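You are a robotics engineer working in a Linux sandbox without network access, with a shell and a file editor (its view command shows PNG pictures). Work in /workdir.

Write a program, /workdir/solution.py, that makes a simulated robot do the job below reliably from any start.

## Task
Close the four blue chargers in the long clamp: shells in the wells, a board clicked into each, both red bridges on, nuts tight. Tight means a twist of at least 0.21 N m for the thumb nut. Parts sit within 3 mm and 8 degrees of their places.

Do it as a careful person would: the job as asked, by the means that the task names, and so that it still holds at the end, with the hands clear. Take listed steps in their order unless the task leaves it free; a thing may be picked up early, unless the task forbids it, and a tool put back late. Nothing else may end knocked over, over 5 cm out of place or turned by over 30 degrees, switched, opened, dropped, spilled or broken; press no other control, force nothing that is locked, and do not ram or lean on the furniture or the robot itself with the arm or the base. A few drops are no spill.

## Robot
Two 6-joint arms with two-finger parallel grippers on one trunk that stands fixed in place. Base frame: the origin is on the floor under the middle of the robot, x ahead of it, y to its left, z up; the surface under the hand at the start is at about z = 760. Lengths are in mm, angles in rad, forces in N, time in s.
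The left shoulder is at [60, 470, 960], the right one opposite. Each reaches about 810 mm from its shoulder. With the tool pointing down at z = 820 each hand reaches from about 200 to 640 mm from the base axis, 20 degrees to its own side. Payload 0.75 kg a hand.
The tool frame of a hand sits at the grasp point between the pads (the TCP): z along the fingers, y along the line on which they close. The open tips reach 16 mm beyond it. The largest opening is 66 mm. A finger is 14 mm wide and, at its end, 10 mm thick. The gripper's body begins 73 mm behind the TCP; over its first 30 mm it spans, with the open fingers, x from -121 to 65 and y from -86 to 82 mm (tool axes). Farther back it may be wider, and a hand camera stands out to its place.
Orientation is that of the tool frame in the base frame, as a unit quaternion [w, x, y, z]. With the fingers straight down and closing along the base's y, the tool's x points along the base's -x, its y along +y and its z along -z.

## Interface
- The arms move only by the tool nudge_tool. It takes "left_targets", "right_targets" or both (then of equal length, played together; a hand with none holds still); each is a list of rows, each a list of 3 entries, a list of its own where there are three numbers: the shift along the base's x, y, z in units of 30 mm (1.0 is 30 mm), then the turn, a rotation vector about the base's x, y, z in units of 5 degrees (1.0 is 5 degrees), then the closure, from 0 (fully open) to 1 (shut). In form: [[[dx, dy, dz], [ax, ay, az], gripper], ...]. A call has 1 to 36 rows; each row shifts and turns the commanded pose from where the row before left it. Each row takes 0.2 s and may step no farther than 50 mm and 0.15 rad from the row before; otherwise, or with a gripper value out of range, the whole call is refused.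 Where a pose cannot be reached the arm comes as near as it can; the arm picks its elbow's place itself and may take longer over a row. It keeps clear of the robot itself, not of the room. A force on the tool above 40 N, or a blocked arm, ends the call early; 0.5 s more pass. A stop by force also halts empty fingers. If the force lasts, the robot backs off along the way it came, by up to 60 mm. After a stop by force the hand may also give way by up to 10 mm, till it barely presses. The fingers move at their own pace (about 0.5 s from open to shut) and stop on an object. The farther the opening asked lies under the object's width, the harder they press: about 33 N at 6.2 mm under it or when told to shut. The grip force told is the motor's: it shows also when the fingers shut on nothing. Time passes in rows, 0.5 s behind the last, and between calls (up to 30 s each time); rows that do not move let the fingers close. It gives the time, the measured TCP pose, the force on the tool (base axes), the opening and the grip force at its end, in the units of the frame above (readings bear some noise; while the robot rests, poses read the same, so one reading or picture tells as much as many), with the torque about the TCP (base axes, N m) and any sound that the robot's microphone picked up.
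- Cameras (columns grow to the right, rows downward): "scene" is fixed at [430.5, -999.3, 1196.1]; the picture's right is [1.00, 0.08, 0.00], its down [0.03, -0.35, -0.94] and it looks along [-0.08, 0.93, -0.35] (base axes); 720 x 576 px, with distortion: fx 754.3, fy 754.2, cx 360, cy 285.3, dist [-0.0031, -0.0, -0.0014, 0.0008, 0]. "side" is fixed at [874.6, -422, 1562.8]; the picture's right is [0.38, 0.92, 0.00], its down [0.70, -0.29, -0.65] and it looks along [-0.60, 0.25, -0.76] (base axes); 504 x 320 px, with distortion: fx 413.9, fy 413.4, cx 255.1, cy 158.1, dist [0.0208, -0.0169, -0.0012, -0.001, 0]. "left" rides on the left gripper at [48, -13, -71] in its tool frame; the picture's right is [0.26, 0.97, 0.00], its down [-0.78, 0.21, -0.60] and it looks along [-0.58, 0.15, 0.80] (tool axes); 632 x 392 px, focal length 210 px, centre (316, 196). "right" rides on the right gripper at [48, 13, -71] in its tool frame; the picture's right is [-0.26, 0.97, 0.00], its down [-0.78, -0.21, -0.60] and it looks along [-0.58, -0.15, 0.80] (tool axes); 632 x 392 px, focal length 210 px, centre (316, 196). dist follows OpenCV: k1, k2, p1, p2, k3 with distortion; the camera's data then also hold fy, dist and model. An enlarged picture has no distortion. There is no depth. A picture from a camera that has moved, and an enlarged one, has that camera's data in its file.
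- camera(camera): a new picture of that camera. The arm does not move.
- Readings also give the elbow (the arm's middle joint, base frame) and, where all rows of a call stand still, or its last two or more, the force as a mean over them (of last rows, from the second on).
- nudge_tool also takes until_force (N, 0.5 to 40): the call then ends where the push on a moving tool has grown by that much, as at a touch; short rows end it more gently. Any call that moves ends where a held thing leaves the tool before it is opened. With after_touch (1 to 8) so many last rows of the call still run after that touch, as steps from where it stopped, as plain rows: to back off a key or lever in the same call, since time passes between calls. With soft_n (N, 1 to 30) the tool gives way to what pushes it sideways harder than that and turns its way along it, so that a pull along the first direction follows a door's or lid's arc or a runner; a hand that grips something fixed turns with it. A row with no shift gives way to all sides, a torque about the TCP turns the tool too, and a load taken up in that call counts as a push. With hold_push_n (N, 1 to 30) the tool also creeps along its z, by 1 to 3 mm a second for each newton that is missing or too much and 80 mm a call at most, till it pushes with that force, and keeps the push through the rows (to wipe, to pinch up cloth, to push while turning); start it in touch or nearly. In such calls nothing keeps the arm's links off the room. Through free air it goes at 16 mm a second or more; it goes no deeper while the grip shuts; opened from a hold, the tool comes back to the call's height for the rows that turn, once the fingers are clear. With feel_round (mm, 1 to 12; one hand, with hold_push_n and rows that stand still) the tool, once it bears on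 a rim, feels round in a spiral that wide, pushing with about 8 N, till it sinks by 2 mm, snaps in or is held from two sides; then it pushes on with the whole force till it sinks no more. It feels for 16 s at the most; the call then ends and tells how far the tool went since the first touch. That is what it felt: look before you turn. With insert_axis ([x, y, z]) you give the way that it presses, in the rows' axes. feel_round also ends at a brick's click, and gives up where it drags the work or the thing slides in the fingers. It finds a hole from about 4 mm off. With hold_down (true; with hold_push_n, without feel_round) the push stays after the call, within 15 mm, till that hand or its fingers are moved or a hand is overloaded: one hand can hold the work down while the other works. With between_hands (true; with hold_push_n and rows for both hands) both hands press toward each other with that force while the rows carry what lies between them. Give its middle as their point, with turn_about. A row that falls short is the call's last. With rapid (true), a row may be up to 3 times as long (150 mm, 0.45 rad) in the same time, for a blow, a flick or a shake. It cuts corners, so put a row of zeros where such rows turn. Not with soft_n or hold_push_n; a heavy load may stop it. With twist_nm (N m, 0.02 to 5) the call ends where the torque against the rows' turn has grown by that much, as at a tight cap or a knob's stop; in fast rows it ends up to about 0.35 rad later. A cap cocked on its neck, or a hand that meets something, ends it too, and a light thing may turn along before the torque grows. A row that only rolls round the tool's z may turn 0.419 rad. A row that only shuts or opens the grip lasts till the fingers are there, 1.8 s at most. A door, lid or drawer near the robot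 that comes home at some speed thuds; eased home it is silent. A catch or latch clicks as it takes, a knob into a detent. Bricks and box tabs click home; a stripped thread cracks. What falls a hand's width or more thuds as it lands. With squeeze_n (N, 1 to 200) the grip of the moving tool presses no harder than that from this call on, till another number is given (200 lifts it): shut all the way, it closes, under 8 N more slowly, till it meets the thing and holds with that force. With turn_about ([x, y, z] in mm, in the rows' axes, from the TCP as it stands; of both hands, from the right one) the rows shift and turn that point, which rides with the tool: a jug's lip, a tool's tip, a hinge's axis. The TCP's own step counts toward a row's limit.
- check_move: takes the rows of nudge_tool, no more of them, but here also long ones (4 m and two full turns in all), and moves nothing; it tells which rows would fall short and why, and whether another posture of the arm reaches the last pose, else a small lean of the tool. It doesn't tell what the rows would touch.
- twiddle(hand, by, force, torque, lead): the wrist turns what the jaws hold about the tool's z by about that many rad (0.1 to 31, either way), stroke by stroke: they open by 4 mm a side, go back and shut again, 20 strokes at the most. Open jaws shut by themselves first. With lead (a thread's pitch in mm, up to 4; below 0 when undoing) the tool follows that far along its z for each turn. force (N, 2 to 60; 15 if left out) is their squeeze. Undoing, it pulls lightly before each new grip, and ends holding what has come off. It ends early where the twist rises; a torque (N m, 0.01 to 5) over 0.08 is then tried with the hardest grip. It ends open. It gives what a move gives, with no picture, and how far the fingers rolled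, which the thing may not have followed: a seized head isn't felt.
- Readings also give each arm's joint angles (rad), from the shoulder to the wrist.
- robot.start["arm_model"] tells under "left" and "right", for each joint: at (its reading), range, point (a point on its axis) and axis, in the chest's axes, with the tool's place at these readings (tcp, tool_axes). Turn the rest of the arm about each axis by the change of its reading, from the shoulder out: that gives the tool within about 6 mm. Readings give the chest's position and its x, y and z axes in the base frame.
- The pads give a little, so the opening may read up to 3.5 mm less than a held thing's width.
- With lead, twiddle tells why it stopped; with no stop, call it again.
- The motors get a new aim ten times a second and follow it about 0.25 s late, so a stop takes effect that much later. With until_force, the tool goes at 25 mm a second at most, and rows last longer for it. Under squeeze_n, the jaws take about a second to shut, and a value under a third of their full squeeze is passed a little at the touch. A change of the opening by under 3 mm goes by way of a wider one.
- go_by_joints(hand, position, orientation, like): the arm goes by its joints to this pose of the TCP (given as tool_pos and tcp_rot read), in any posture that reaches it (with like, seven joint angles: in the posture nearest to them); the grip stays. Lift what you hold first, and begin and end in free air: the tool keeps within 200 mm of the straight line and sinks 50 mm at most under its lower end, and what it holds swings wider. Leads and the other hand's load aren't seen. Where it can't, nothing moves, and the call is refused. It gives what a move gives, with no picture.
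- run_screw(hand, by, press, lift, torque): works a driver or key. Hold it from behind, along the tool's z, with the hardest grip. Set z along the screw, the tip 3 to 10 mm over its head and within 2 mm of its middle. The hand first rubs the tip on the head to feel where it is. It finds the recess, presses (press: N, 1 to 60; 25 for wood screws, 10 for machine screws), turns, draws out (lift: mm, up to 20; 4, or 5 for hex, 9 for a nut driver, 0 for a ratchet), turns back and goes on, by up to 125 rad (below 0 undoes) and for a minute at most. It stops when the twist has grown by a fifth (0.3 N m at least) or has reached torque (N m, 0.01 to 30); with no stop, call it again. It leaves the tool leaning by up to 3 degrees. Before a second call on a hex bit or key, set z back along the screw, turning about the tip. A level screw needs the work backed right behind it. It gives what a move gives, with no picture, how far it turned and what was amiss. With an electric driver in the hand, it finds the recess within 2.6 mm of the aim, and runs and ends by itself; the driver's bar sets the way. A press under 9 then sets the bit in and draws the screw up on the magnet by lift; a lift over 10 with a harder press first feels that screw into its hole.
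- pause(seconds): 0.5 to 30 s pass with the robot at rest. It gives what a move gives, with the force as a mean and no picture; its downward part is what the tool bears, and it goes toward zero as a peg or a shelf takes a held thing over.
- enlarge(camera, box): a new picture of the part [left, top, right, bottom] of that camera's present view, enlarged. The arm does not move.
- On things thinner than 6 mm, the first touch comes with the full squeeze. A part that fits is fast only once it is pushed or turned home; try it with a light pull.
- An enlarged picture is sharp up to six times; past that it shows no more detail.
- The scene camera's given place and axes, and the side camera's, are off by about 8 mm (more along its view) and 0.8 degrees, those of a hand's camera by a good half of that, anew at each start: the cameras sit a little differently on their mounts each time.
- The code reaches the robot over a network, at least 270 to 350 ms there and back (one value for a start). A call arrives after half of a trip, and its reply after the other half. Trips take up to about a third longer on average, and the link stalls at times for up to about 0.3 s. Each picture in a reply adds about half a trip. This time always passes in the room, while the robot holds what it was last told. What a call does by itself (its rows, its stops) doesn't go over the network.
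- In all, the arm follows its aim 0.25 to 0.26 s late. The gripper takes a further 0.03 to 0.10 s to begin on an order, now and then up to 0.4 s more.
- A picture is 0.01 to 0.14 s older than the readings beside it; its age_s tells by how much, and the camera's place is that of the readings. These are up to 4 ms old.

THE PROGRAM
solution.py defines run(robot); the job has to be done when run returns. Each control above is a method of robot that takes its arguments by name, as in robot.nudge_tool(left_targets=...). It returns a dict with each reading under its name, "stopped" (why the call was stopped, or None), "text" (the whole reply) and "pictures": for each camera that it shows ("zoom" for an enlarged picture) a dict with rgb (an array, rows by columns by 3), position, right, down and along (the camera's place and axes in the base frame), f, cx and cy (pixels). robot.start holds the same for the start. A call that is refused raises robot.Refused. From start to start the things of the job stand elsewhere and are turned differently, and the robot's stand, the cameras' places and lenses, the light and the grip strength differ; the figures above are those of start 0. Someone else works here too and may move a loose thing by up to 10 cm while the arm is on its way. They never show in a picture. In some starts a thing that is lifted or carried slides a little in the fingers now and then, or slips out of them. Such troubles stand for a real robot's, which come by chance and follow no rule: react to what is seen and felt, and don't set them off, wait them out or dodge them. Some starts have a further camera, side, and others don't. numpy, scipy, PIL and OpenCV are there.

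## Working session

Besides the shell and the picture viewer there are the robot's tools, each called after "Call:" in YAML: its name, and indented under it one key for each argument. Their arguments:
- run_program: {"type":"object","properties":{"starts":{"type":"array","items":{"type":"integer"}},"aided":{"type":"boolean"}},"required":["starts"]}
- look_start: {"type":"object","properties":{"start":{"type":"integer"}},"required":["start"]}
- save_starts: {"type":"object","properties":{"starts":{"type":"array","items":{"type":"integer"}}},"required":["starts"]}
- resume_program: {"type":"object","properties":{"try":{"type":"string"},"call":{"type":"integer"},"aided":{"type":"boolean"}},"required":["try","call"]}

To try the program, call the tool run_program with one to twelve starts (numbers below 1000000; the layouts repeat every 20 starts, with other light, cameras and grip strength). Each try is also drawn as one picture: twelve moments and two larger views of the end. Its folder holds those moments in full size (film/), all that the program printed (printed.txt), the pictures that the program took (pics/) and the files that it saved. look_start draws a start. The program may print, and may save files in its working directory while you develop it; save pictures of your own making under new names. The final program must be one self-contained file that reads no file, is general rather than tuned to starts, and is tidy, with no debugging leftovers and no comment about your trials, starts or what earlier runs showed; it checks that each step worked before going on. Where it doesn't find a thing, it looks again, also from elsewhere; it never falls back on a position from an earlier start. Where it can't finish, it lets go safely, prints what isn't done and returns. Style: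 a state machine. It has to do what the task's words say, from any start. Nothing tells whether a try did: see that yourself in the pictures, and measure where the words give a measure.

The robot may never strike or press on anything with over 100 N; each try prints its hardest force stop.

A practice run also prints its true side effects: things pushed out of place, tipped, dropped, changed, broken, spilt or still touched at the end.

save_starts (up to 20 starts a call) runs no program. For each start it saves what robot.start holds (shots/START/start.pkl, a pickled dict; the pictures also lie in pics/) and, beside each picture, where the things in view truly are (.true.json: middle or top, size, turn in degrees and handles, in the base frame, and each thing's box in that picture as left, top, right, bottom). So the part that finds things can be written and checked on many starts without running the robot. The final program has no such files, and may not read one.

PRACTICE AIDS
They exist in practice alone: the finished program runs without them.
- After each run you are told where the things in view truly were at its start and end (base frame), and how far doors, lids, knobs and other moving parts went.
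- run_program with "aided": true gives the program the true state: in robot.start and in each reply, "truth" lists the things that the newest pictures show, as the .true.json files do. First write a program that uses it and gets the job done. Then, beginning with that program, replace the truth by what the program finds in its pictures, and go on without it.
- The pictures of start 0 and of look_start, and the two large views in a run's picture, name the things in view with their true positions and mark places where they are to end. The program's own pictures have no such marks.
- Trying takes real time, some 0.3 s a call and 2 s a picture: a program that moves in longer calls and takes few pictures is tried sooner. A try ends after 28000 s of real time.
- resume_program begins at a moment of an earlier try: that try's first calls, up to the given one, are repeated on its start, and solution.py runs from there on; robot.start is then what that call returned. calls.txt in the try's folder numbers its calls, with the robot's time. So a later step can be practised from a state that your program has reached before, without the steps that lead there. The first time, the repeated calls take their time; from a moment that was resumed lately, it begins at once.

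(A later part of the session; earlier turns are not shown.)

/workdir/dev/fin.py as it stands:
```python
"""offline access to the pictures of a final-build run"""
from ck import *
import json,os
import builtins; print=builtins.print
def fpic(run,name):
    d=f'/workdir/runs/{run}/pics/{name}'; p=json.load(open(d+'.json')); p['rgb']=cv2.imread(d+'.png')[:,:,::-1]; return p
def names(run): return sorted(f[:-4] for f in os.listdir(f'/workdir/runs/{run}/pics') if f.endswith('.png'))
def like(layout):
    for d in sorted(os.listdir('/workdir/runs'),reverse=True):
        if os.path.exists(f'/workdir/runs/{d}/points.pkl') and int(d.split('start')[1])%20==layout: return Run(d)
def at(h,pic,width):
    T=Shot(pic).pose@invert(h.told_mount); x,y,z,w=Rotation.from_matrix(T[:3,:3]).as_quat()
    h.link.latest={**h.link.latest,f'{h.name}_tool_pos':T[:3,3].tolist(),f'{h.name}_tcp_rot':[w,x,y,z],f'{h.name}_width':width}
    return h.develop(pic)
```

Call:
run_program:
  starts: [1186,1187,1189,1182,1199,1185,1181,1183,1196,1194,1195,1192]

```text
start 1186: the program ran to its end; ended at 2425 s after 1382 calls; force stops 0; side effects: none; picture: runs/048_start1186/film.png
truly, at the start (base frame, mm): blue shell middle [532.0, 70.0, 793.0], turned -95.0 degrees; blue shell middle [527.0, 11.0, 793.0], turned -95.0 degrees; blue shell middle [522.0, -49.0, 793.0], turned -95.0 degrees; blue shell middle [517.0, -109.0, 793.0], turned -95.0 degrees; red bridge middle [391.0, 133.0, 767.0], turned 86.0 degrees; red bridge middle [372.0, -27.0, 767.0], turned -87.0 degrees; tested board middle [478.0, 75.0, 791.0], turned -95.0 degrees; tested board middle [473.0, 15.0, 791.0], turned -95.0 degrees; tested board middle [468.0, -45.0, 791.0], turned -95.0 degrees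; tested board middle [463.0, -105.0, 791.0], turned -95.0 degrees; thumb nut middle [432.0, -288.0, 768.0], turned -21.0 degrees; thumb nut middle [371.0, -297.0, 768.0], turned -163.0 degrees; grey kit tray middle [497.0, -17.0, 774.0], turned -95.0 degrees; test button middle [644.0, 72.0, 787.0], slid to -0.0 (shut 0.0, open 3.0); usb test plug middle [603.0, -25.0, 764.0], turned -90.0 degrees; tester power button middle [644.0, 25.0, 787.0], slid to -0.0 (shut 0.0, open 3.0)
truly, at the end (base frame, mm): blue shell middle [510.0, -433.0, 792.0], turned -89.0 degrees; blue shell middle [511.0, -360.0, 792.0], turned -91.0 degrees; blue shell middle [509.0, -303.0, 792.0], turned -91.0 degrees; blue shell middle [511.0, -228.0, 792.0], turned -90.0 degrees; red bridge middle [511.0, -395.0, 831.0], turned 89.0 degrees; red bridge middle [510.0, -265.0, 831.0], turned -91.0 degrees; tested board middle [510.0, -433.0, 804.0], turned -89.0 degrees; tested board middle [511.0, -360.0, 804.0], turned -90.0 degrees; tested board middle [509.0, -303.0, 804.0], turned -90.0 degrees; tested board middle [511.0, -228.0, 804.0], turned -91.0 degrees; thumb nut middle [510.0, -395.0, 847.0], turned 111.0 degrees; thumb nut middle [510.0, -265.0, 847.0], turned 37.0 degrees; screw tub middle [590.0, 450.0, 888.0], turned -90.0 degrees
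truly, parts that move: test button slides from 0 (shut) to 3 (open) mm: -0 at the start, -0 to -0 on the way, -0 at the end; tester power button slides from 0 (shut) to 3 (open) mm: -0 at the start, -0 to -0 on the way, -0 at the end
Trouble: the fingers sank too far down the shell.
A board popped under the load; the nut was slackened and the board pressed home again.
A board popped under the load; the nut was slackened and the board pressed home again.
A board popped under the load; the nut was slackened and the board pressed home again.
A board popped under the load; the nut was slackened and the board pressed home again.
A board popped under the load; the nut was slackened and the board pressed home again.
A board popped under the load; the nut was slackened and the board pressed home again.
A board popped under the load; the nut was slackened and the board pressed home again.
A board popped under the load; the nut was slackened and the board pressed home again.
Done: the four chargers are closed in the clamp and both nuts are tight.

start 1187: the program ran to its end; ended at 2091 s after 1136 calls; force stops 0; side effects: none; picture: runs/048_start1187/film.png
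truly, at the start (base frame, mm): blue shell middle [472.0, 230.0, 793.0], turned -90.0 degrees; blue shell middle [472.0, 170.0, 793.0], turned -90.0 degrees; blue shell middle [472.0, 110.0, 793.0], turned -90.0 degrees; blue shell middle [472.0, 50.0, 793.0], turned -90.0 degrees; red bridge middle [355.0, 53.0, 767.0], turned -97.0 degrees; red bridge middle [351.0, -132.0, 767.0], turned -83.0 degrees; tested board middle [418.0, 230.0, 791.0], turned -90.0 degrees; tested board middle [418.0, 170.0, 791.0], turned -90.0 degrees; tested board middle [418.0, 110.0, 791.0], turned -90.0 degrees; tested board middle [418.0, 50.0, 791.0], turned -90.0 degrees; thumb nut middle [534.0, -51.0, 768.0], turned 81.0 degrees; thumb nut middle [390.0, -235.0, 768.0], turned -94.0 degrees; grey kit tray middle [445.0, 140.0, 774.0], turned -90.0 degrees; fitted charger board middle [617.0, 36.0, 770.0], turned -105.0 degrees; usb test plug middle [553.0, 125.0, 764.0], turned -90.0 degrees; fitted charger board middle [641.0, -66.0, 770.0], turned -50.0 degrees
truly, at the end (base frame, mm): blue shell middle [461.0, -80.0, 792.0], turned -90.0 degrees; blue shell middle [460.0, -281.0, 792.0], turned -91.0 degrees; blue shell middle [461.0, -209.0, 792.0], turned -92.0 degrees; blue shell middle [460.0, -150.0, 792.0], turned -90.0 degrees; red bridge middle [461.0, -244.0, 831.0], turned -91.0 degrees; red bridge middle [461.0, -115.0, 831.0], turned -90.0 degrees; tested board middle [460.0, -281.0, 804.0], turned -91.0 degrees; tested board middle [461.0, -209.0, 804.0], turned -91.0 degrees; tested board middle [460.0, -150.0, 804.0], turned -88.0 degrees; tested board middle [461.0, -80.0, 804.0], turned -91.0 degrees; thumb nut middle [460.0, -245.0, 847.0], turned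 3.0 degrees; thumb nut middle [460.0, -115.0, 847.0], turned 59.0 degrees; grey kit tray middle [444.0, 141.0, 774.0], turned -88.0 degrees; screw tub middle [540.0, 600.0, 888.0], turned -90.0 degrees; test button middle [594.0, 222.0, 787.0], slid to -0.0 (shut 0.0, open 3.0)
truly, parts that move: test button slides from 0 (shut) to 3 (open) mm: -0 at the start, -0 to -0 on the way, -0 at the end; tester power button slides from 0 (shut) to 3 (open) mm: -0 at the start, -0 to -0 on the way, -0 at the end
Trouble: the fingers sank too far down the shell.
Trouble: the fingers sank too far down the board.
Trouble: the board stopped 14 mm over its seat.
Trouble: the board stopped 14 mm over its seat.
Trouble: the board stopped 18 mm over its seat.
Trouble: the board stopped 15 mm over its seat.
Trouble: the board stopped 18 mm over its seat.
Trouble: the fingers sank too far down the board.
A board popped under the load; the nut was slackened and the board pressed home again.
Done: the four chargers are closed in the clamp and both nuts are tight.

start 1189: the program ran to its end; ended at 2041 s after 1113 calls; force stops 0; side effects: none; picture: runs/048_start1189/film.png
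truly, at the start (base frame, mm): blue shell middle [477.0, 245.0, 793.0], turned -90.0 degrees; blue shell middle [477.0, 185.0, 793.0], turned -90.0 degrees; blue shell middle [478.0, 125.0, 793.0], turned -90.0 degrees; blue shell middle [478.0, 65.0, 793.0], turned -90.0 degrees; red bridge middle [445.0, 350.0, 767.0], turned -29.0 degrees; red bridge middle [337.0, 266.0, 767.0], turned -124.0 degrees; tested board middle [423.0, 245.0, 791.0], turned -89.0 degrees; tested board middle [423.0, 185.0, 791.0], turned -89.0 degrees; tested board middle [424.0, 125.0, 791.0], turned -89.0 degrees; tested board middle [424.0, 65.0, 791.0], turned -89.0 degrees; thumb nut middle [297.0, -64.0, 768.0], turned -81.0 degrees; thumb nut middle [377.0, -208.0, 768.0], turned -40.0 degrees; grey kit tray middle [450.0, 155.0, 774.0], turned -90.0 degrees; fitted charger board middle [617.0, 36.0, 770.0], turned -105.0 degrees; usb test plug middle [553.0, 125.0, 764.0], turned -90.0 degrees; fitted charger board middle [641.0, -66.0, 770.0], turned -50.0 degrees
truly, at the end (base frame, mm): blue shell middle [460.0, -80.0, 792.0], turned -90.0 degrees; blue shell middle [460.0, -280.0, 792.0], turned -90.0 degrees; blue shell middle [460.0, -210.0, 792.0], turned -90.0 degrees; blue shell middle [460.0, -149.0, 792.0], turned -91.0 degrees; red bridge middle [461.0, -244.0, 831.0], turned 90.0 degrees; red bridge middle [461.0, -115.0, 831.0], turned -90.0 degrees; tested board middle [460.0, -280.0, 804.0], turned -90.0 degrees; tested board middle [460.0, -210.0, 804.0], turned -89.0 degrees; tested board middle [460.0, -149.0, 804.0], turned -91.0 degrees; tested board middle [460.0, -80.0, 804.0], turned -92.0 degrees; thumb nut middle [460.0, -115.0, 847.0], turned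 137.0 degrees; thumb nut middle [460.0, -245.0, 847.0], turned 164.0 degrees; grey kit tray middle [453.0, 157.0, 774.0], turned -89.0 degrees; test button middle [594.0, 222.0, 787.0], slid to -0.0 (shut 0.0, open 3.0); tester power button middle [594.0, 175.0, 787.0], slid to -0.0 (shut 0.0, open 3.0)
truly, parts that move: test button slides from 0 (shut) to 3 (open) mm: -0 at the start, -0 to -0 on the way, -0 at the end; tester power button slides from 0 (shut) to 3 (open) mm: -0 at the start, -0 to -0 on the way, -0 at the end
Trouble: the fingers sank too far down the board.
Trouble: the board stopped 31 mm over its seat.
Trouble: the board stopped 35 mm over its seat.
Trouble: the board stopped 36 mm over its seat.
Trouble: the board stopped 36 mm over its seat.
Trouble: the board stopped 35 mm over its seat.
Trouble: the bridge is not where it was.
Done: the four chargers are closed in the clamp and both nuts are tight.

start 1182: the program ran to its end; ended at 3251 s after 1946 calls; force stops 0; side effects: none; picture: runs/048_start1182/film.png
truly, at the start (base frame, mm): blue shell middle [487.0, 192.0, 793.0], turned -96.0 degrees; blue shell middle [480.0, 133.0, 793.0], turned -96.0 degrees; blue shell middle [474.0, 73.0, 793.0], turned -96.0 degrees; blue shell middle [468.0, 13.0, 793.0], turned -96.0 degrees; red bridge middle [324.0, 134.0, 767.0], turned -115.0 degrees; red bridge middle [337.0, -71.0, 767.0], turned 100.0 degrees; tested board middle [433.0, 198.0, 791.0], turned -96.0 degrees; tested board middle [427.0, 138.0, 791.0], turned -96.0 degrees; tested board middle [420.0, 79.0, 791.0], turned -96.0 degrees; tested board middle [414.0, 19.0, 791.0], turned -96.0 degrees; thumb nut middle [377.0, -201.0, 768.0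], turned -53.0 degrees; thumb nut middle [511.0, -71.0, 768.0], turned 13.0 degrees; grey kit tray middle [450.0, 106.0, 774.0], turned -96.0 degrees; usb test plug middle [553.0, 75.0, 764.0], turned -90.0 degrees; fitted charger board middle [617.0, -14.0, 770.0], turned -105.0 degrees; charger middle [628.0, -17.0, 770.0], turned -105.0 degrees
truly, at the end (base frame, mm): blue shell middle [461.0, -128.0, 792.0], turned -91.0 degrees; blue shell middle [459.0, -332.0, 792.0], turned -89.0 degrees; blue shell middle [461.0, -257.0, 792.0], turned -90.0 degrees; blue shell middle [460.0, -202.0, 792.0], turned -90.0 degrees; red bridge middle [461.0, -164.0, 831.0], turned -91.0 degrees; red bridge middle [461.0, -295.0, 831.0], turned 89.0 degrees; tested board middle [460.0, -332.0, 804.0], turned -90.0 degrees; tested board middle [461.0, -257.0, 804.0], turned -91.0 degrees; tested board middle [460.0, -202.0, 804.0], turned -88.0 degrees; tested board middle [461.0, -128.0, 804.0], turned -90.0 degrees; thumb nut middle [460.0, -165.0, 847.0], turned 149.0 degrees; thumb nut middle [460.0, -295.0, 847.0], turned -146.0 degrees; grey kit tray middle [451.0, 107.0, 774.0], turned -94.0 degrees; screw tub middle [540.0, 550.0, 888.0], turned -90.0 degrees; test button middle [594.0, 172.0, 787.0], slid to -0.0 (shut 0.0, open 3.0)
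truly, parts that move: test button slides from 0 (shut) to 3 (open) mm: -0 at the start, -0 to -0 on the way, -0 at the end; tester power button slides from 0 (shut) to 3 (open) mm: -0 at the start, -0 to -0 on the way, -0 at the end
Trouble: the fingers sank too far down the shell.
Trouble: the shell stopped 16 mm over its seat.
Trouble: the shell stopped 9 mm over its seat.
Trouble: the fingers sank too far down the board.
Trouble: the bridge is not where it was.
A board popped under the load; the nut was slackened and the board pressed home again.
A board popped under the load; the nut was slackened and the board pressed home again.
A board popped under the load; the nut was slackened and the board pressed home again.
A board popped under the load; the nut was slackened and the board pressed home again.
A board popped under the load; the nut was slackened and the board pressed home again.
A board popped under the load; the nut was slackened and the board pressed home again.
A board popped under the load; the nut was slackened and the board pressed home again.
A board popped under the load; the nut was slackened and the board pressed home again.
A board popped under the load; the nut was slackened and the board pressed home again.
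A board popped under the load; the nut was slackened and the board pressed home again.
A board popped under the load; the nut was slackened and the board pressed home again.
A board popped under the load; the nut was slackened and the board pressed home again.
A board popped under the load; the nut was slackened and the board pressed home again.
Done: the four chargers are closed in the clamp and both nuts are tight.

start 1199: the program ran to its end; ended at 2028 s after 1121 calls; force stops 0; side effects: none; picture: runs/048_start1199/film.png
truly, at the start (base frame, mm): blue shell middle [430.0, 214.0, 793.0], turned -89.0 degrees; blue shell middle [431.0, 154.0, 793.0], turned -89.0 degrees; blue shell middle [432.0, 94.0, 793.0], turned -89.0 degrees; blue shell middle [433.0, 34.0, 793.0], turned -89.0 degrees; red bridge middle [374.0, 341.0, 767.0], turned -157.0 degrees; red bridge middle [293.0, 6.0, 767.0], turned -119.0 degrees; tested board middle [376.0, 213.0, 791.0], turned -89.0 degrees; tested board middle [377.0, 153.0, 791.0], turned -89.0 degrees; tested board middle [378.0, 93.0, 791.0], turned -89.0 degrees; tested board middle [379.0, 33.0, 791.0], turned -89.0 degrees; thumb nut middle [327.0, -219.0, 768.0], turned -19.0 degrees; thumb nut middle [355.0, -354.0, 768.0], turned -51.0 degrees; grey kit tray middle [405.0, 123.0, 774.0], turned -89.0 degrees; usb test plug middle [503.0, 125.0, 764.0], turned -90.0 degrees; tester power button middle [544.0, 175.0, 787.0], slid to -0.0 (shut 0.0, open 3.0); test button middle [544.0, 222.0, 787.0], slid to -0.0 (shut 0.0, open 3.0)
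truly, at the end (base frame, mm): blue shell middle [411.0, -79.0, 792.0], turned -90.0 degrees; blue shell middle [410.0, -280.0, 792.0], turned -91.0 degrees; blue shell middle [410.0, -209.0, 792.0], turned -91.0 degrees; blue shell middle [410.0, -149.0, 792.0], turned -90.0 degrees; red bridge middle [411.0, -245.0, 831.0], turned -90.0 degrees; red bridge middle [411.0, -114.0, 831.0], turned 90.0 degrees; tested board middle [410.0, -280.0, 804.0], turned -91.0 degrees; tested board middle [410.0, -209.0, 804.0], turned -91.0 degrees; tested board middle [410.0, -149.0, 804.0], turned -88.0 degrees; tested board middle [411.0, -79.0, 804.0], turned -89.0 degrees; thumb nut middle [410.0, -115.0, 847.0], turned -145.0 degrees; thumb nut middle [410.0, -245.0, 847.0], turned 160.0 degrees; grey kit tray middle [403.0, 126.0, 774.0], turned -89.0 degrees; test button middle [544.0, 222.0, 787.0], slid to -0.0 (shut 0.0, open 3.0); tester power button middle [544.0, 175.0, 787.0], slid to -0.0 (shut 0.0, open 3.0); usb test plug middle [503.0, 125.0, 764.0], turned -90.0 degrees
truly, parts that move: tester power button slides from 0 (shut) to 3 (open) mm: -0 at the start, -0 to -0 on the way, -0 at the end; test button slides from 0 (shut) to 3 (open) mm: -0 at the start, -0 to -0 on the way, -0 at the end
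Trouble: the shell stopped 8 mm over its seat.
Trouble: the board stopped 34 mm over its seat.
Trouble: the bridge is not where it was.
A board popped under the load; the nut was slackened and the board pressed home again.
A board popped under the load; the nut was slackened and the board pressed home again.
Done: the four chargers are closed in the clamp and both nuts are tight.

start 1185: the program ran to its end; ended at 2388 s after 1306 calls; force stops 0; side effects: none; picture: runs/048_start1185/film.png
truly, at the start (base frame, mm): blue shell middle [434.0, 226.0, 793.0], turned -87.0 degrees; blue shell middle [436.0, 166.0, 793.0], turned -87.0 degrees; blue shell middle [439.0, 106.0, 793.0], turned -87.0 degrees; blue shell middle [442.0, 46.0, 793.0], turned -87.0 degrees; red bridge middle [287.0, 109.0, 767.0], turned -130.0 degrees; red bridge middle [284.0, -188.0, 767.0], turned -166.0 degrees; tested board middle [380.0, 223.0, 791.0], turned -87.0 degrees; tested board middle [383.0, 163.0, 791.0], turned -87.0 degrees; tested board middle [385.0, 103.0, 791.0], turned -87.0 degrees; tested board middle [388.0, 43.0, 791.0], turned -87.0 degrees; thumb nut middle [316.0, -101.0, 768.0], turned -7.0 degrees; thumb nut middle [257.0, -260.0, 768.0], turned -99.0 degrees; grey kit tray middle [411.0, 134.0, 774.0], turned -87.0 degrees; fitted charger board middle [567.0, -14.0, 770.0], turned -105.0 degrees; usb test plug middle [503.0, 75.0, 764.0], turned -90.0 degrees; charger middle [578.0, -17.0, 770.0], turned -105.0 degrees
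truly, at the end (base frame, mm): blue shell middle [409.0, -332.0, 792.0], turned -89.0 degrees; blue shell middle [411.0, -258.0, 792.0], turned -91.0 degrees; blue shell middle [410.0, -202.0, 792.0], turned -90.0 degrees; blue shell middle [411.0, -127.0, 792.0], turned -90.0 degrees; red bridge middle [411.0, -294.0, 831.0], turned -91.0 degrees; red bridge middle [411.0, -165.0, 831.0], turned -91.0 degrees; tested board middle [409.0, -332.0, 804.0], turned -92.0 degrees; tested board middle [411.0, -258.0, 804.0], turned -89.0 degrees; tested board middle [410.0, -202.0, 804.0], turned -90.0 degrees; tested board middle [411.0, -127.0, 804.0], turned -94.0 degrees; thumb nut middle [410.0, -295.0, 847.0], turned -167.0 degrees; thumb nut middle [410.0, -165.0, 847.0], turned 117.0 degrees; screw tub middle [490.0, 550.0, 888.0], turned -90.0 degrees; grey kit tray middle [415.0, 136.0, 774.0], turned -86.0 degrees; test button middle [544.0, 172.0, 787.0], slid to -0.0 (shut 0.0, open 3.0); tester power button middle [544.0, 125.0, 787.0], slid to -0.0 (shut 0.0, open 3.0)
truly, parts that move: test button slides from 0 (shut) to 3 (open) mm: -0 at the start, -0 to -0 on the way, -0 at the end; tester power button slides from 0 (shut) to 3 (open) mm: -0 at the start, -0 to -0 on the way, -0 at the end
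Trouble: the shell stopped 8 mm over its seat.
Trouble: the board stopped 34 mm over its seat.
Trouble: the board stopped 37 mm over its seat.
Trouble: the board stopped 15 mm over its seat.
Trouble: the board stopped 16 mm over its seat.
Trouble: the fingers sank too far down the board.
A board popped under the load; the nut was slackened and the board pressed home again.
A board popped under the load; the nut was slackened and the board pressed home again.
A board popped under the load; the nut was slackened and the board pressed home again.
A board popped under the load; the nut was slackened and the board pressed home again.
Done: the four chargers are closed in the clamp and both nuts are tight.

start 1181: the program ran to its end; ended at 1941 s after 1137 calls; force stops 0; side effects: none; picture: runs/048_start1181/film.png
truly, at the start (base frame, mm): blue shell middle [383.0, 200.0, 793.0], turned -98.0 degrees; blue shell middle [375.0, 141.0, 793.0], turned -98.0 degrees; blue shell middle [366.0, 81.0, 793.0], turned -98.0 degrees; blue shell middle [357.0, 22.0, 793.0], turned -98.0 degrees; red bridge middle [243.0, 211.0, 767.0], turned 94.0 degrees; red bridge middle [325.0, -285.0, 767.0], turned -99.0 degrees; tested board middle [330.0, 208.0, 791.0], turned -98.0 degrees; tested board middle [321.0, 149.0, 791.0], turned -98.0 degrees; tested board middle [313.0, 89.0, 791.0], turned -98.0 degrees; tested board middle [304.0, 30.0, 791.0], turned -98.0 degrees; thumb nut middle [235.0, -54.0, 768.0], turned -98.0 degrees; thumb nut middle [260.0, -115.0, 768.0], turned 85.0 degrees; grey kit tray middle [344.0, 115.0, 774.0], turned -98.0 degrees; test button middle [544.0, 172.0, 787.0], slid to -0.0 (shut 0.0, open 3.0); tester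 power button middle [544.0, 125.0, 787.0], slid to -0.0 (shut 0.0, open 3.0); usb test plug middle [503.0, 75.0, 764.0], turned -90.0 degrees
truly, at the end (base frame, mm): blue shell middle [411.0, -333.0, 792.0], turned -90.0 degrees; blue shell middle [411.0, -260.0, 792.0], turned -90.0 degrees; blue shell middle [411.0, -201.0, 792.0], turned -90.0 degrees; blue shell middle [411.0, -129.0, 792.0], turned -90.0 degrees; red bridge middle [411.0, -294.0, 831.0], turned 90.0 degrees; red bridge middle [411.0, -165.0, 831.0], turned -90.0 degrees; tested board middle [411.0, -333.0, 804.0], turned -87.0 degrees; tested board middle [411.0, -260.0, 804.0], turned -90.0 degrees; tested board middle [411.0, -201.0, 804.0], turned -91.0 degrees; tested board middle [411.0, -129.0, 804.0], turned -90.0 degrees; thumb nut middle [410.0, -295.0, 847.0], turned 118.0 degrees; thumb nut middle [410.0, -165.0, 847.0], turned -66.0 degrees; grey kit tray middle [344.0, 115.0, 774.0], turned -98.0 degrees; screw tub middle [490.0, 550.0, 888.0], turned -90.0 degrees; test button middle [544.0, 172.0, 787.0], slid to -0.0 (shut 0.0, open 3.0); tester power button middle [544.0, 125.0, 787.0], slid to -0.0 (shut 0.0, open 3.0)
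truly, parts that move: test button slides from 0 (shut) to 3 (open) mm: -0 at the start, -0 to -0 on the way, -0 at the end; tester power button slides from 0 (shut) to 3 (open) mm: -0 at the start, -0 to -0 on the way, -0 at the end
Trouble: the board stopped 15 mm over its seat.
A board popped under the load; the nut was slackened and the board pressed home again.
A board popped under the load; the nut was slackened and the board pressed home again.
A board popped under the load; the nut was slackened and the board pressed home again.
Done: the four chargers are closed in the clamp and both nuts are tight.

start 1183: the program ran to its end; ended at 1464 s after 797 calls; force stops 0; side effects: none; picture: runs/048_start1183/film.png
truly, at the start (base frame, mm): blue shell middle [404.0, 7.0, 793.0], turned -103.0 degrees; blue shell middle [391.0, -51.0, 793.0], turned -103.0 degrees; blue shell middle [378.0, -110.0, 793.0], turned -103.0 degrees; blue shell middle [365.0, -168.0, 793.0], turned -103.0 degrees; red bridge middle [353.0, 136.0, 767.0], turned -32.0 degrees; red bridge middle [351.0, -371.0, 767.0], turned 82.0 degrees; tested board middle [352.0, 19.0, 791.0], turned -102.0 degrees; tested board middle [339.0, -39.0, 791.0], turned -102.0 degrees; tested board middle [326.0, -98.0, 791.0], turned -102.0 degrees; tested board middle [312.0, -156.0, 791.0], turned -102.0 degrees; thumb nut middle [480.0, -133.0, 768.0], turned 25.0 degrees; thumb nut middle [467.0, -233.0, 768.0], turned 178.0 degrees; grey kit tray middle [358.0, -74.0, 774.0], turned -103.0 degrees; usb test plug middle [503.0, -75.0, 764.0], turned -90.0 degrees; test button middle [544.0, 22.0, 787.0], slid to -0.0 (shut 0.0, open 3.0); tester power button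 middle [544.0, -25.0, 787.0], slid to -0.0 (shut 0.0, open 3.0)
truly, at the end (base frame, mm): blue shell middle [411.0, -483.0, 792.0], turned -90.0 degrees; blue shell middle [411.0, -409.0, 792.0], turned -91.0 degrees; blue shell middle [411.0, -352.0, 792.0], turned -90.0 degrees; blue shell middle [411.0, -280.0, 792.0], turned -90.0 degrees; red bridge middle [411.0, -315.0, 831.0], turned -90.0 degrees; red bridge middle [411.0, -444.0, 831.0], turned -91.0 degrees; tested board middle [411.0, -483.0, 804.0], turned -90.0 degrees; tested board middle [411.0, -409.0, 804.0], turned -89.0 degrees; tested board middle [411.0, -352.0, 804.0], turned -89.0 degrees; tested board middle [411.0, -280.0, 804.0], turned -90.0 degrees; thumb nut middle [410.0, -315.0, 847.0], turned -143.0 degrees; thumb nut middle [410.0, -445.0, 847.0], turned 34.0 degrees; screw tub middle [490.0, 400.0, 888.0], turned -90.0 degrees; sponge middle [630.0, 400.0, 866.0]; ink pad middle [554.0, 560.0, 857.0], turned -90.0 degrees
truly, parts that move: test button slides from 0 (shut) to 3 (open) mm: -0 at the start, -0 to -0 on the way, -0 at the end; tester power button slides from 0 (shut) to 3 (open) mm: -0 at the start, -0 to -0 on the way, -0 at the end
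Trouble: the board stopped 33 mm over its seat.
A board popped under the load; the nut was slackened and the board pressed home again.
Done: the four chargers are closed in the clamp and both nuts are tight.

start 1196: the program ran to its end; ended at 1745 s after 981 calls; force stops 0; side effects: none; picture: runs/048_start1196/film.png
truly, at the start (base frame, mm): blue shell middle [436.0, 102.0, 793.0], turned -92.0 degrees; blue shell middle [434.0, 42.0, 793.0], turned -92.0 degrees; blue shell middle [432.0, -18.0, 793.0], turned -92.0 degrees; blue shell middle [430.0, -78.0, 793.0], turned -92.0 degrees; red bridge middle [283.0, -53.0, 767.0], turned -136.0 degrees; red bridge middle [322.0, -158.0, 767.0], turned -165.0 degrees; tested board middle [382.0, 104.0, 791.0], turned -92.0 degrees; tested board middle [380.0, 44.0, 791.0], turned -92.0 degrees; tested board middle [378.0, -16.0, 791.0], turned -92.0 degrees; tested board middle [376.0, -76.0, 791.0], turned -92.0 degrees; thumb nut middle [270.0, -230.0, 768.0], turned -104.0 degrees; thumb nut middle [460.0, -271.0, 768.0], turned 122.0 degrees; grey kit tray middle [406.0, 13.0, 774.0], turned -92.0 degrees; test button middle [544.0, 72.0, 787.0], slid to -0.0 (shut 0.0, open 3.0); tester power button middle [544.0, 25.0, 787.0], slid to -0.0 (shut 0.0, open 3.0); usb test plug middle [503.0, -25.0, 764.0], turned -90.0 degrees
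truly, at the end (base frame, mm): blue shell middle [410.0, -430.0, 792.0], turned -90.0 degrees; blue shell middle [411.0, -360.0, 792.0], turned -90.0 degrees; blue shell middle [411.0, -301.0, 792.0], turned -90.0 degrees; blue shell middle [410.0, -227.0, 792.0], turned -91.0 degrees; red bridge middle [411.0, -264.0, 831.0], turned -90.0 degrees; red bridge middle [411.0, -395.0, 831.0], turned -90.0 degrees; tested board middle [410.0, -430.0, 804.0], turned -91.0 degrees; tested board middle [411.0, -360.0, 804.0], turned -89.0 degrees; tested board middle [411.0, -301.0, 804.0], turned -90.0 degrees; tested board middle [410.0, -227.0, 804.0], turned -90.0 degrees; thumb nut middle [410.0, -265.0, 847.0], turned 100.0 degrees; thumb nut middle [410.0, -395.0, 847.0], turned 34.0 degrees; screw tub middle [490.0, 450.0, 888.0], turned -90.0 degrees; rubber stamp middle [490.0, 600.0, 889.0], turned -90.0 degrees; sponge middle [630.0, 450.0, 866.0]; grey kit tray middle [406.0, 14.0, 774.0], turned -92.0 degrees
truly, parts that move: test button slides from 0 (shut) to 3 (open) mm: -0 at the start, -0 to -0 on the way, -0 at the end; tester power button slides from 0 (shut) to 3 (open) mm: -0 at the start, -0 to -0 on the way, -0 at the end
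Trouble: the fingers sank too far down the board.
Trouble: the fingers sank too far down the board.
Trouble: the board stopped 15 mm over its seat.
Trouble: the nut stopped 10 mm over its seat.
A board popped under the load; the nut was slackened and the board pressed home again.
A board popped under the load; the nut was slackened and the board pressed home again.
Done: the four chargers are closed in the clamp and both nuts are tight.

start 1194: the program ran to its end; ended at 1693 s after 888 calls; force stops 0; side effects: none; picture: runs/048_start1194/film.png
truly, at the start (base frame, mm): blue shell middle [440.0, 134.0, 793.0], turned -90.0 degrees; blue shell middle [441.0, 74.0, 793.0], turned -90.0 degrees; blue shell middle [441.0, 14.0, 793.0], turned -90.0 degrees; blue shell middle [441.0, -46.0, 793.0], turned -90.0 degrees; red bridge middle [349.0, 261.0, 767.0], turned 179.0 degrees; red bridge middle [297.0, -271.0, 767.0], turned 179.0 degrees; tested board middle [386.0, 133.0, 791.0], turned -89.0 degrees; tested board middle [387.0, 73.0, 791.0], turned -89.0 degrees; tested board middle [387.0, 13.0, 791.0], turned -89.0 degrees; tested board middle [387.0, -47.0, 791.0], turned -89.0 degrees; thumb nut middle [405.0, -115.0, 771.0], turned -126.0 degrees; thumb nut middle [311.0, -329.0, 768.0], turned -151.0 degrees; grey kit tray middle [414.0, 43.0, 774.0], turned -90.0 degrees; test button middle [544.0, 122.0, 787.0], slid to -0.0 (shut 0.0, open 3.0); tester power button middle [544.0, 75.0, 787.0], slid to -0.0 (shut 0.0, open 3.0); usb test plug middle [503.0, 25.0, 764.0], turned -90.0 degrees
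truly, at the end (base frame, mm): blue shell middle [410.0, -380.0, 792.0], turned -90.0 degrees; blue shell middle [410.0, -310.0, 792.0], turned -90.0 degrees; blue shell middle [410.0, -250.0, 792.0], turned -91.0 degrees; blue shell middle [410.0, -179.0, 792.0], turned -91.0 degrees; red bridge middle [410.0, -346.0, 831.0], turned 90.0 degrees; red bridge middle [410.0, -215.0, 831.0], turned 90.0 degrees; tested board middle [410.0, -380.0, 804.0], turned -91.0 degrees; tested board middle [410.0, -310.0, 804.0], turned -91.0 degrees; tested board middle [410.0, -250.0, 804.0], turned -91.0 degrees; tested board middle [410.0, -179.0, 804.0], turned -91.0 degrees; thumb nut middle [410.0, -345.0, 847.0], turned 74.0 degrees; thumb nut middle [410.0, -215.0, 847.0], turned 73.0 degrees; screw tub middle [490.0, 500.0, 888.0], turned -90.0 degrees; grey kit tray middle [414.0, 43.0, 774.0], turned -90.0 degrees; test button middle [544.0, 122.0, 787.0], slid to -0.0 (shut 0.0, open 3.0)
truly, parts that move: test button slides from 0 (shut) to 3 (open) mm: -0 at the start, -0 to -0 on the way, -0 at the end; tester power button slides from 0 (shut) to 3 (open) mm: -0 at the start, -0 to -0 on the way, -0 at the end
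Trouble: the fingers sank too far down the board.
Done: the four chargers are closed in the clamp and both nuts are tight.

start 1195: the program ran to its end; ended at 2194 s after 1257 calls; force stops 0; side effects: none; picture: runs/048_start1195/film.png
truly, at the start (base frame, mm): blue shell middle [419.0, 114.0, 793.0], turned -84.0 degrees; blue shell middle [425.0, 55.0, 793.0], turned -84.0 degrees; blue shell middle [432.0, -5.0, 793.0], turned -84.0 degrees; blue shell middle [439.0, -65.0, 793.0], turned -84.0 degrees; red bridge middle [264.0, 83.0, 767.0], turned -107.0 degrees; red bridge middle [368.0, 209.0, 767.0], turned -7.0 degrees; tested board middle [365.0, 108.0, 791.0], turned -83.0 degrees; tested board middle [372.0, 48.0, 791.0], turned -83.0 degrees; tested board middle [378.0, -11.0, 791.0], turned -83.0 degrees; tested board middle [385.0, -71.0, 791.0], turned -83.0 degrees; thumb nut middle [305.0, -396.0, 768.0], turned -85.0 degrees; thumb nut middle [286.0, -63.0, 768.0], turned -89.0 degrees; grey kit tray middle [402.0, 22.0, 774.0], turned -84.0 degrees; test button middle [544.0, 122.0, 787.0], slid to -0.0 (shut 0.0, open 3.0); tester power button middle [544.0, 75.0, 787.0], slid to -0.0 (shut 0.0, open 3.0); fitted charger board middle [567.0, -64.0, 770.0], turned -105.0 degrees
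truly, at the end (base frame, mm): blue shell middle [411.0, -381.0, 792.0], turned -90.0 degrees; blue shell middle [411.0, -308.0, 792.0], turned -90.0 degrees; blue shell middle [410.0, -251.0, 792.0], turned -92.0 degrees; blue shell middle [410.0, -179.0, 792.0], turned -91.0 degrees; red bridge middle [411.0, -214.0, 831.0], turned 90.0 degrees; red bridge middle [411.0, -344.0, 831.0], turned -90.0 degrees; tested board middle [411.0, -381.0, 804.0], turned -90.0 degrees; tested board middle [411.0, -308.0, 804.0], turned -90.0 degrees; tested board middle [410.0, -251.0, 804.0], turned -90.0 degrees; tested board middle [410.0, -179.0, 804.0], turned -91.0 degrees; thumb nut middle [410.0, -215.0, 847.0], turned 129.0 degrees; thumb nut middle [410.0, -345.0, 847.0], turned 102.0 degrees; screw tub middle [490.0, 500.0, 888.0], turned -90.0 degrees; test button middle [544.0, 122.0, 787.0], slid to -0.0 (shut 0.0, open 3.0); grey kit tray middle [401.0, 22.0, 774.0], turned -83.0 degrees
truly, parts that move: test button slides from 0 (shut) to 3 (open) mm: -0 at the start, -0 to -0 on the way, -0 at the end; tester power button slides from 0 (shut) to 3 (open) mm: -0 at the start, -0 to -0 on the way, -0 at the end
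Trouble: the fingers sank too far down the board.
Trouble: the board stopped 17 mm over its seat.
Trouble: the board stopped 18 mm over its seat.
Trouble: the board stopped 34 mm over its seat.
A board popped under the load; the nut was slackened and the board pressed home again.
A board popped under the load; the nut was slackened and the board pressed home again.
A board popped under the load; the nut was slackened and the board pressed home again.
A board popped under the load; the nut was slackened and the board pressed home again.
A board popped under the load; the nut was slackened and the board pressed home again.
Done: the four chargers are closed in the clamp and both nuts are tight.

start 1192: the program ran to its end; ended at 164 s after 69 calls; force stops 0; side effects: none; picture: runs/048_start1192/film.png
truly, at the start (base frame, mm): blue shell middle [472.0, 80.0, 793.0], turned -90.0 degrees; blue shell middle [472.0, 20.0, 793.0], turned -90.0 degrees; blue shell middle [472.0, -40.0, 793.0], turned -90.0 degrees; blue shell middle [472.0, -100.0, 793.0], turned -90.0 degrees; red bridge middle [331.0, -9.0, 767.0], turned 129.0 degrees; red bridge middle [340.0, -194.0, 767.0], turned 157.0 degrees; tested board middle [418.0, 80.0, 791.0], turned -90.0 degrees; tested board middle [418.0, 20.0, 791.0], turned -90.0 degrees; tested board middle [418.0, -40.0, 791.0], turned -90.0 degrees; tested board middle [418.0, -100.0, 791.0], turned -90.0 degrees; thumb nut middle [302.0, -388.0, 768.0], turned 41.0 degrees; thumb nut middle [364.0, -403.0, 768.0], turned -41.0 degrees; grey kit tray middle [445.0, -10.0, 774.0], turned -90.0 degrees; test button middle [594.0, 72.0, 787.0], slid to -0.0 (shut 0.0, open 3.0); tester power button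 middle [594.0, 25.0, 787.0], slid to -0.0 (shut 0.0, open 3.0); usb test plug middle [553.0, -25.0, 764.0], turned -90.0 degrees
truly, at the end (base frame, mm): blue shell middle [472.0, 80.0, 793.0], turned -90.0 degrees; blue shell middle [472.0, 20.0, 793.0], turned -90.0 degrees; blue shell middle [472.0, -40.0, 793.0], turned -90.0 degrees; blue shell middle [472.0, -100.0, 793.0], turned -90.0 degrees; red bridge middle [331.0, -9.0, 767.0], turned 129.0 degrees; red bridge middle [340.0, -194.0, 767.0], turned 157.0 degrees; tested board middle [418.0, 80.0, 791.0], turned -90.0 degrees; tested board middle [418.0, 20.0, 791.0], turned -90.0 degrees; tested board middle [418.0, -40.0, 791.0], turned -90.0 degrees; tested board middle [418.0, -100.0, 791.0], turned -90.0 degrees; thumb nut middle [302.0, -388.0, 768.0], turned 41.0 degrees; thumb nut middle [364.0, -403.0, 768.0], turned -41.0 degrees; screw tub middle [540.0, 450.0, 888.0], turned -90.0 degrees; rubber stamp middle [540.0, 600.0, 889.0], turned -90.0 degrees
truly, parts that move: test button slides from 0 (shut) to 3 (open) mm: -0 at the start, -0 to -0 on the way, -0 at the end; tester power button slides from 0 (shut) to 3 (open) mm: -0 at the start, -0 to -0 on the way, -0 at the end
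Trouble: no shell was found within reach.
Trouble: no shell was found within reach.
Trouble: no shell was found within reach.
Not done: 4 x shell.
Not done: 4 x board.
Not done: 2 x bridge.
Not done: 2 x nut.
```

```bash
cd /workdir/dev; ls ../runs/048_start1192/pics | grep png | head -50; cat mont.py; cat > /tmp/m.py <<'EOF'
from fin import *
run='048_start1192'; ns=[n for n in names(run)]
ims=[]
for n in ns[:12]:
    p=fpic(run,n)
    if 'scene' in n or 'side' in n: continue
    im=np.ascontiguousarray(p['rgb'][:,:,::-1]); cv2.putText(im,n,(5,20),0,.6,(0,255,255),2); ims.append(im)
ims=ims[:9]
cv2.imwrite('/workdir/tmp/a.png',np.vstack([np.hstack(ims[i:i+3]) for i in (0,3,6)]))
EOF
PYTHONPATH=. python3 /tmp/m.py
```

```text
000_left.png
000_right.png
000_scene.png
000_side.png
003_left.png
007_right.png
009_right.png
012_right.png
015_right.png
018_right.png
020_right.png
023_right.png
026_right.png
029_left.png
032_left.png
035_left.png
038_left.png
040_left.png
043_left.png
045_left.png
049_left.png
053_right.png
056_right.png
059_right.png
061_right.png
064_right.png
066_right.png
069_right.png
072_right.png
074_right.png
077_right.png
080_left.png
083_left.png
085_left.png
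088_left.png
import sys,cv2,numpy as np
def mont(files,out,cols=3,scale=1,labels=None):
    ims=[cv2.imread(f) if isinstance(f,str) else f for f in files]
    H=max(i.shape[0] for i in ims);W=max(i.shape[1] for i in ims)
    L=[]
    for k,(f,i) in enumerate(zip(files,ims)):
        c=np.zeros((H,W,3),np.uint8); c[:i.shape[0],:i.shape[1]]=i
        lab=labels[k] if labels else (f.split('/')[-1][:-4] if isinstance(f,str) else str(k))
        cv2.putText(c,lab,(5,20),0,0.6,(0,255,255),2); L.append(c)
    while len(L)%cols: L.append(np.zeros((H,W,3),np.uint8))
    m=np.vstack([np.hstack(L[i:i+cols]) for i in range(0,len(L),cols)])
    if scale!=1: m=cv2.resize(m,None,fx=scale,fy=scale,interpolation=cv2.INTER_AREA)
    cv2.imwrite(out,m)
if __name__=='__main__':
    d=sys.argv[1]; cols=int(sys.argv[2]); sc=float(sys.argv[3])
    mont([f'{d}/p{int(n):03d}.png' for n in sys.argv[4:]],'/workdir/tmp/m.png',cols,sc)Traceback (most recent call last):
  File "/tmp/m.py", line 1, in <module>
    from fin import *
  File "/workdir/dev/fin.py", line 2, in <module>
    from ck import *
  File "/workdir/dev/ck.py", line 4, in <module>
    from mont import mont
  File "/workdir/dev/mont.py", line 1, in <module>
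    import sys,cv2,numpy as np
ModuleNotFoundError: No module named 'cv2'
```

View /workdir/tmp/a.png

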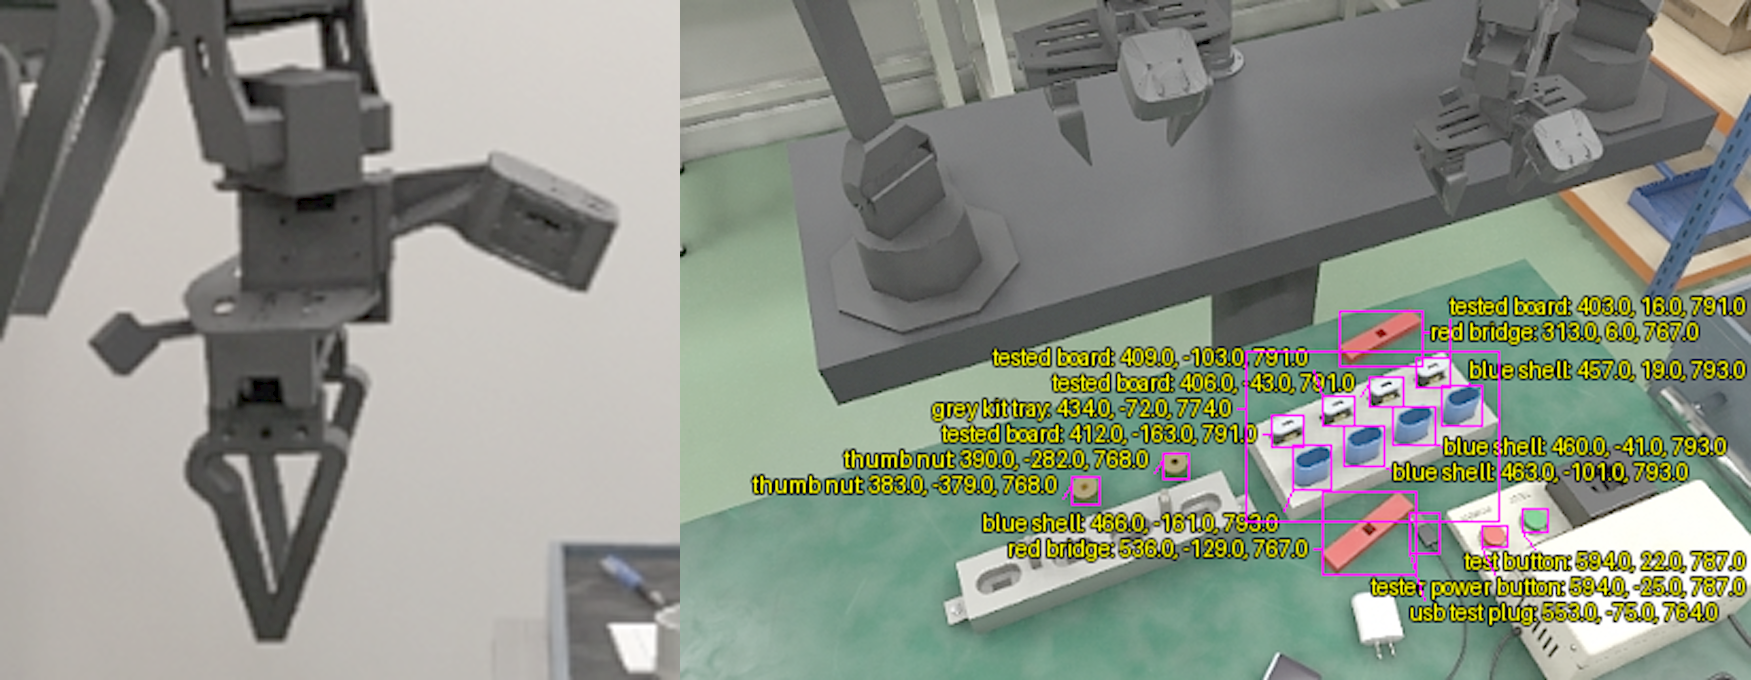

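```bash
cd /workdir; cat src/30_pictures.py
```

```text
# ------------------------------------------------------------------ pictures and outlines
# An outline is an array with one row for each sample of an edge: its point, its tangent, and
# the mix of colours that rises toward the inside (on the tangent's left, seen from the camera).

RED, GREEN, BLUE = np.eye(3)
ANY_CHANGE = np.zeros(3)


def outline(points, tangents, colour):
    return np.c_[points, tangents, np.tile(colour, (len(points), 1))]


def line(start, end, count, colour):
    start, way = np.array(start, float), np.subtract(end, start)
    along = (np.arange(count)[:, None] + 1.0) / (count + 1)
    return outline(start + way * along, np.tile(way / norm(way), (count, 1)), colour)


def rectangle(half, z, spacing, colour):
    corners = [np.array([sx * half[0], sy * half[1], z]) for sx, sy in ((-1, -1), (1, -1), (1, 1), (-1, 1))]
    return np.vstack([line(a, b, max(int(norm(b - a) / spacing), 2), colour)
                      for a, b in zip(corners, corners[1:] + corners[:1])])


def stadium(half, z, spacing, colour):
    """An oblong along y with round ends; with equal halves, a circle."""
    radius, straight = half[0], half[1] - half[0]
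    count = int(np.pi * radius / spacing) + 1
    angle = (np.arange(count) + 0.5) / count * np.pi
    cos, sin = np.cos(angle), np.sin(angle)
    end = outline(np.c_[radius * cos, straight + radius * sin, z + 0 * cos], np.c_[-sin, cos, 0 * cos], colour)
    if straight > 0:
        side = line((radius, -straight, z), (radius, straight, z), int(2 * straight / spacing), colour)
        end = np.vstack([side, end])
    return np.vstack([end, placed(turn(z=180), end)])


def placed(pose, edges):
    return np.c_[carry(pose, edges[:, :3]), edges[:, 3:6] @ pose[:3, :3].T, edges[:, 6:]]


Block = namedtuple("Block", "pose half")


def block(pose, half, low, high):
    return Block(pose @ shift(z=(low + high) / 2), np.array([*half, (high - low) / 2]))


def corners(body):
    return carry(body.pose, lattice(*[(-half, half) for half in body.half]))


def clearance(points, blocks):
    """The least distance from the points to the blocks; negative inside one."""
    least = np.inf
    for pose, half in blocks:
        beyond = abs(carry(invert(pose), points)) - half
        least = min(least, (norm(np.maximum(beyond, 0), axis=1) + np.minimum(beyond.max(1), 0)).min())
    return least


def in_sight(points, eye, blocks):
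    """Which points no block hides from the eye."""
    clear = np.ones(len(points), bool)
    for pose, half in blocks:
        back = invert(pose)
        start, way = carry(back, points), carry(back, eye) - carry(back, points) + 1e-9
        crossings = np.stack([(-half - start) / way, (half - start) / way])
        enter, leave = crossings.min(0).max(1), crossings.max(0).min(1)
        clear &= (enter > leave) | (leave < 0) | (enter > 1)
    return clear


def sample(image, pixels):
    pixels = np.asarray(pixels, np.float32)
    flat = pixels.reshape(len(pixels), -1, 2)
    values = cv2.remap(image, flat, None, cv2.INTER_LINEAR, borderMode=cv2.BORDER_REPLICATE)
    return values.reshape(pixels.shape[:-1] + image.shape[2:])


Fit = namedtuple("Fit", "pose support count information")


class Shot:
    """One picture, with the pose of its camera and the part of it that the fingers leave free."""

    def __init__(self, picture):
        axes = np.transpose([picture["right"], picture["down"], picture["along"]])
        self.pose = frame(picture["position"], axes)
        self.focal, self.centre = picture["f"], np.array([picture["cx"], picture["cy"]]) - 0.5
        self.rgb = picture["rgb"].astype(np.float32)
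        self.free = np.zeros(self.rgb.shape[:2], np.float32)
        self.uncover()

    @property
    def eye(self):
        return self.pose[:3, 3]

    def project(self, points):
        ahead = carry(invert(self.pose), points)
        depth = ahead[..., 2:]
        return np.where(depth > 5, ahead[..., :2] / np.maximum(depth, 5) * self.focal + self.centre, -1e4)

    def sees(self, points):
        return sample(self.free, self.project(points)) > 0.9

    def uncover(self):
        self.free[3:-3, 3:-3] = 1

    def cover(self, points, margin=3):
        """Marks the convex body with these corner points as hiding what lies behind it."""
        hull = cv2.convexHull(self.project(points).round().astype(np.int32))
        cv2.fillConvexPoly(self.free, hull, 0)
        cv2.polylines(self.free, [hull], True, 0, int(2 * margin * self.focal / 210) + 1)

    def traces(self, edges):
        """Pixels of the samples, and the unit steps across them toward the inside."""
        pixels = self.project(edges[:, :3])
        along = self.project(edges[:, :3] + 0.05 * edges[:, 3:6]) - pixels
        along /= norm(along, axis=1, keepdims=True) + 1e-12
        return pixels, along @ [[0, -1], [1, 0]]

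    def rise(self, edges, pixels, across, width):
        """How steeply each edge's colour rises at these pixels, given as (edge, candidate, 2)."""
        step = across[:, None] * width
        change = sample(self.rgb, pixels + step) - sample(self.rgb, pixels - step)
        colours = edges[:, None, 6:]
        return np.where(colours.any(2), (change * colours).sum(2), norm(change, axis=2) / 2)

    def measure(self, edges, reach):
        """Where the picture's edges lie within reach of the samples, and how far each is trusted."""
        pixels, across = self.traces(edges)
        offsets = span(reach + 1, 0.5)
        probes = pixels[:, None] + offsets[:, None] * across[:, None]
        sideways = (across @ [[0, 1], [-1, 0]])[:, None]
        rise = sum(self.rise(edges, probes + k * sideways, across, 0.75) for k in (-1, 0, 1)) / 3
        before, here, after = rise[:, :-2], rise[:, 1:-1], rise[:, 2:]
        merit = np.where((here >= before) & (here > after), here * np.exp(-0.5 * (offsets[1:-1] / reach) ** 2), -1)
        best = np.arange(len(edges)), merit.argmax(1)
        bend = np.minimum(before[best] - 2 * here[best] + after[best], -1e-6)
        offset = offsets[1:-1][best[1]] + 0.25 * np.clip((before[best] - after[best]) / bend, -1, 1)
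        trust = np.where(merit[best] > 3, np.minimum(here[best] / 15, 1), 0)
        return pixels + offset[:, None] * across, across, trust

    def exposed(self, model, pose, blocks):
        """The part of an outline that no block hides when it lies at this pose."""
        return model[in_sight(carry(pose, model[:, :3]), self.eye, blocks)]

    def visible(self, model, pose):
        edges = placed(pose, model)
        return edges[self.sees(edges[:, :3])] if len(edges) else edges

    def lengths(self, edges):
        """How much edge in the picture each sample stands for."""
        return np.minimum(norm(np.gradient(self.project(edges[:, :3]), axis=0), axis=1), 8)

    def search(self, model, pose, moves, width=1.5):
        """Of the poses move @ pose, the one whose outline lies best on the picture's edges."""
        edges = self.visible(model, pose)
        if len(edges) < 8:
            return pose
        along = np.cumsum(self.lengths(edges))
        edges = edges[np.unique(np.searchsorted(along, np.linspace(0, along[-1], 100)))]
        pixels = self.project((edges[:, :3] @ moves[:, :3, :3].reshape(-1, 3).T).reshape(len(edges), -1, 3)
                              + moves[:, :3, 3])
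        rise = self.rise(edges, pixels, self.traces(edges)[1], width) * sample(self.free, pixels)
        return moves[np.clip(rise, -10, 30).sum(0).argmax()] @ pose

    def fit(self, model, pose, pivot, spread, reaches=(4, 3, 2), expected=None):
        """Fits a pose to the edges, as a shift and turn of the expected one in the pivot's frame."""
        expected = pose if expected is None else expected
        prior = np.linalg.inv(spread if np.ndim(spread) == 2 else np.diag(np.square(spread, dtype=float)))
        support, edges, information = 0.0, [], np.zeros((6, 6))
        for reach in reaches:
            edges = self.visible(model, pose)
            if len(edges) < 6:
                return Fit(pose, 0.0, 0, prior)
            found, across, trust = self.measure(edges, reach)
            points = carry(invert(pose), edges[:, :3])
            for _ in range(4):
                ahead = carry(invert(self.pose) @ pose, points)
                miss = ((self.project(carry(pose, points)) - found) * across).sum(1)
                slope = np.c_[across, -(across * ahead[:, :2]).sum(1) / ahead[:, 2]] * self.focal / ahead[:, 2:]
                slope = slope @ (invert(self.pose) @ pivot)[:3, :3]
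                slope = np.c_[slope, np.radians(np.cross(carry(invert(pivot) @ pose, points), slope))]
                weight = trust / (1 + (miss / (0.25 * reach)) ** 2)
                information = slope.T @ (slope * weight[:, None])
                strayed = as_vector(invert(pivot) @ pose @ invert(expected) @ pivot)
                step = np.linalg.solve(information + prior, slope.T @ (weight * miss) + prior @ strayed)
                pose = pivot @ as_pose(-step) @ invert(pivot) @ pose
            support = float(np.average(trust * (abs(miss) < 1.0), weights=self.lengths(edges)))
        return Fit(pose, support, len(edges), information + prior)


def moves_about(pivot, *axes):
    """All combinations of these shifts along x, y, z and turns about them, in the pivot's frame."""
    steps = lattice(*axes)
    moves = np.tile(np.eye(4), (len(steps), 1, 1))
    moves[:, :3, 3] = steps[:, :3]
    moves[:, :3, :3] = Rotation.from_rotvec(steps[:, 3:], degrees=True).as_matrix()
    return pivot @ moves @ invert(pivot)
```

```bash
cd /workdir/dev; cp /tmp/m.py e46.py; python3 e46.py
```

```text
(no output)
```

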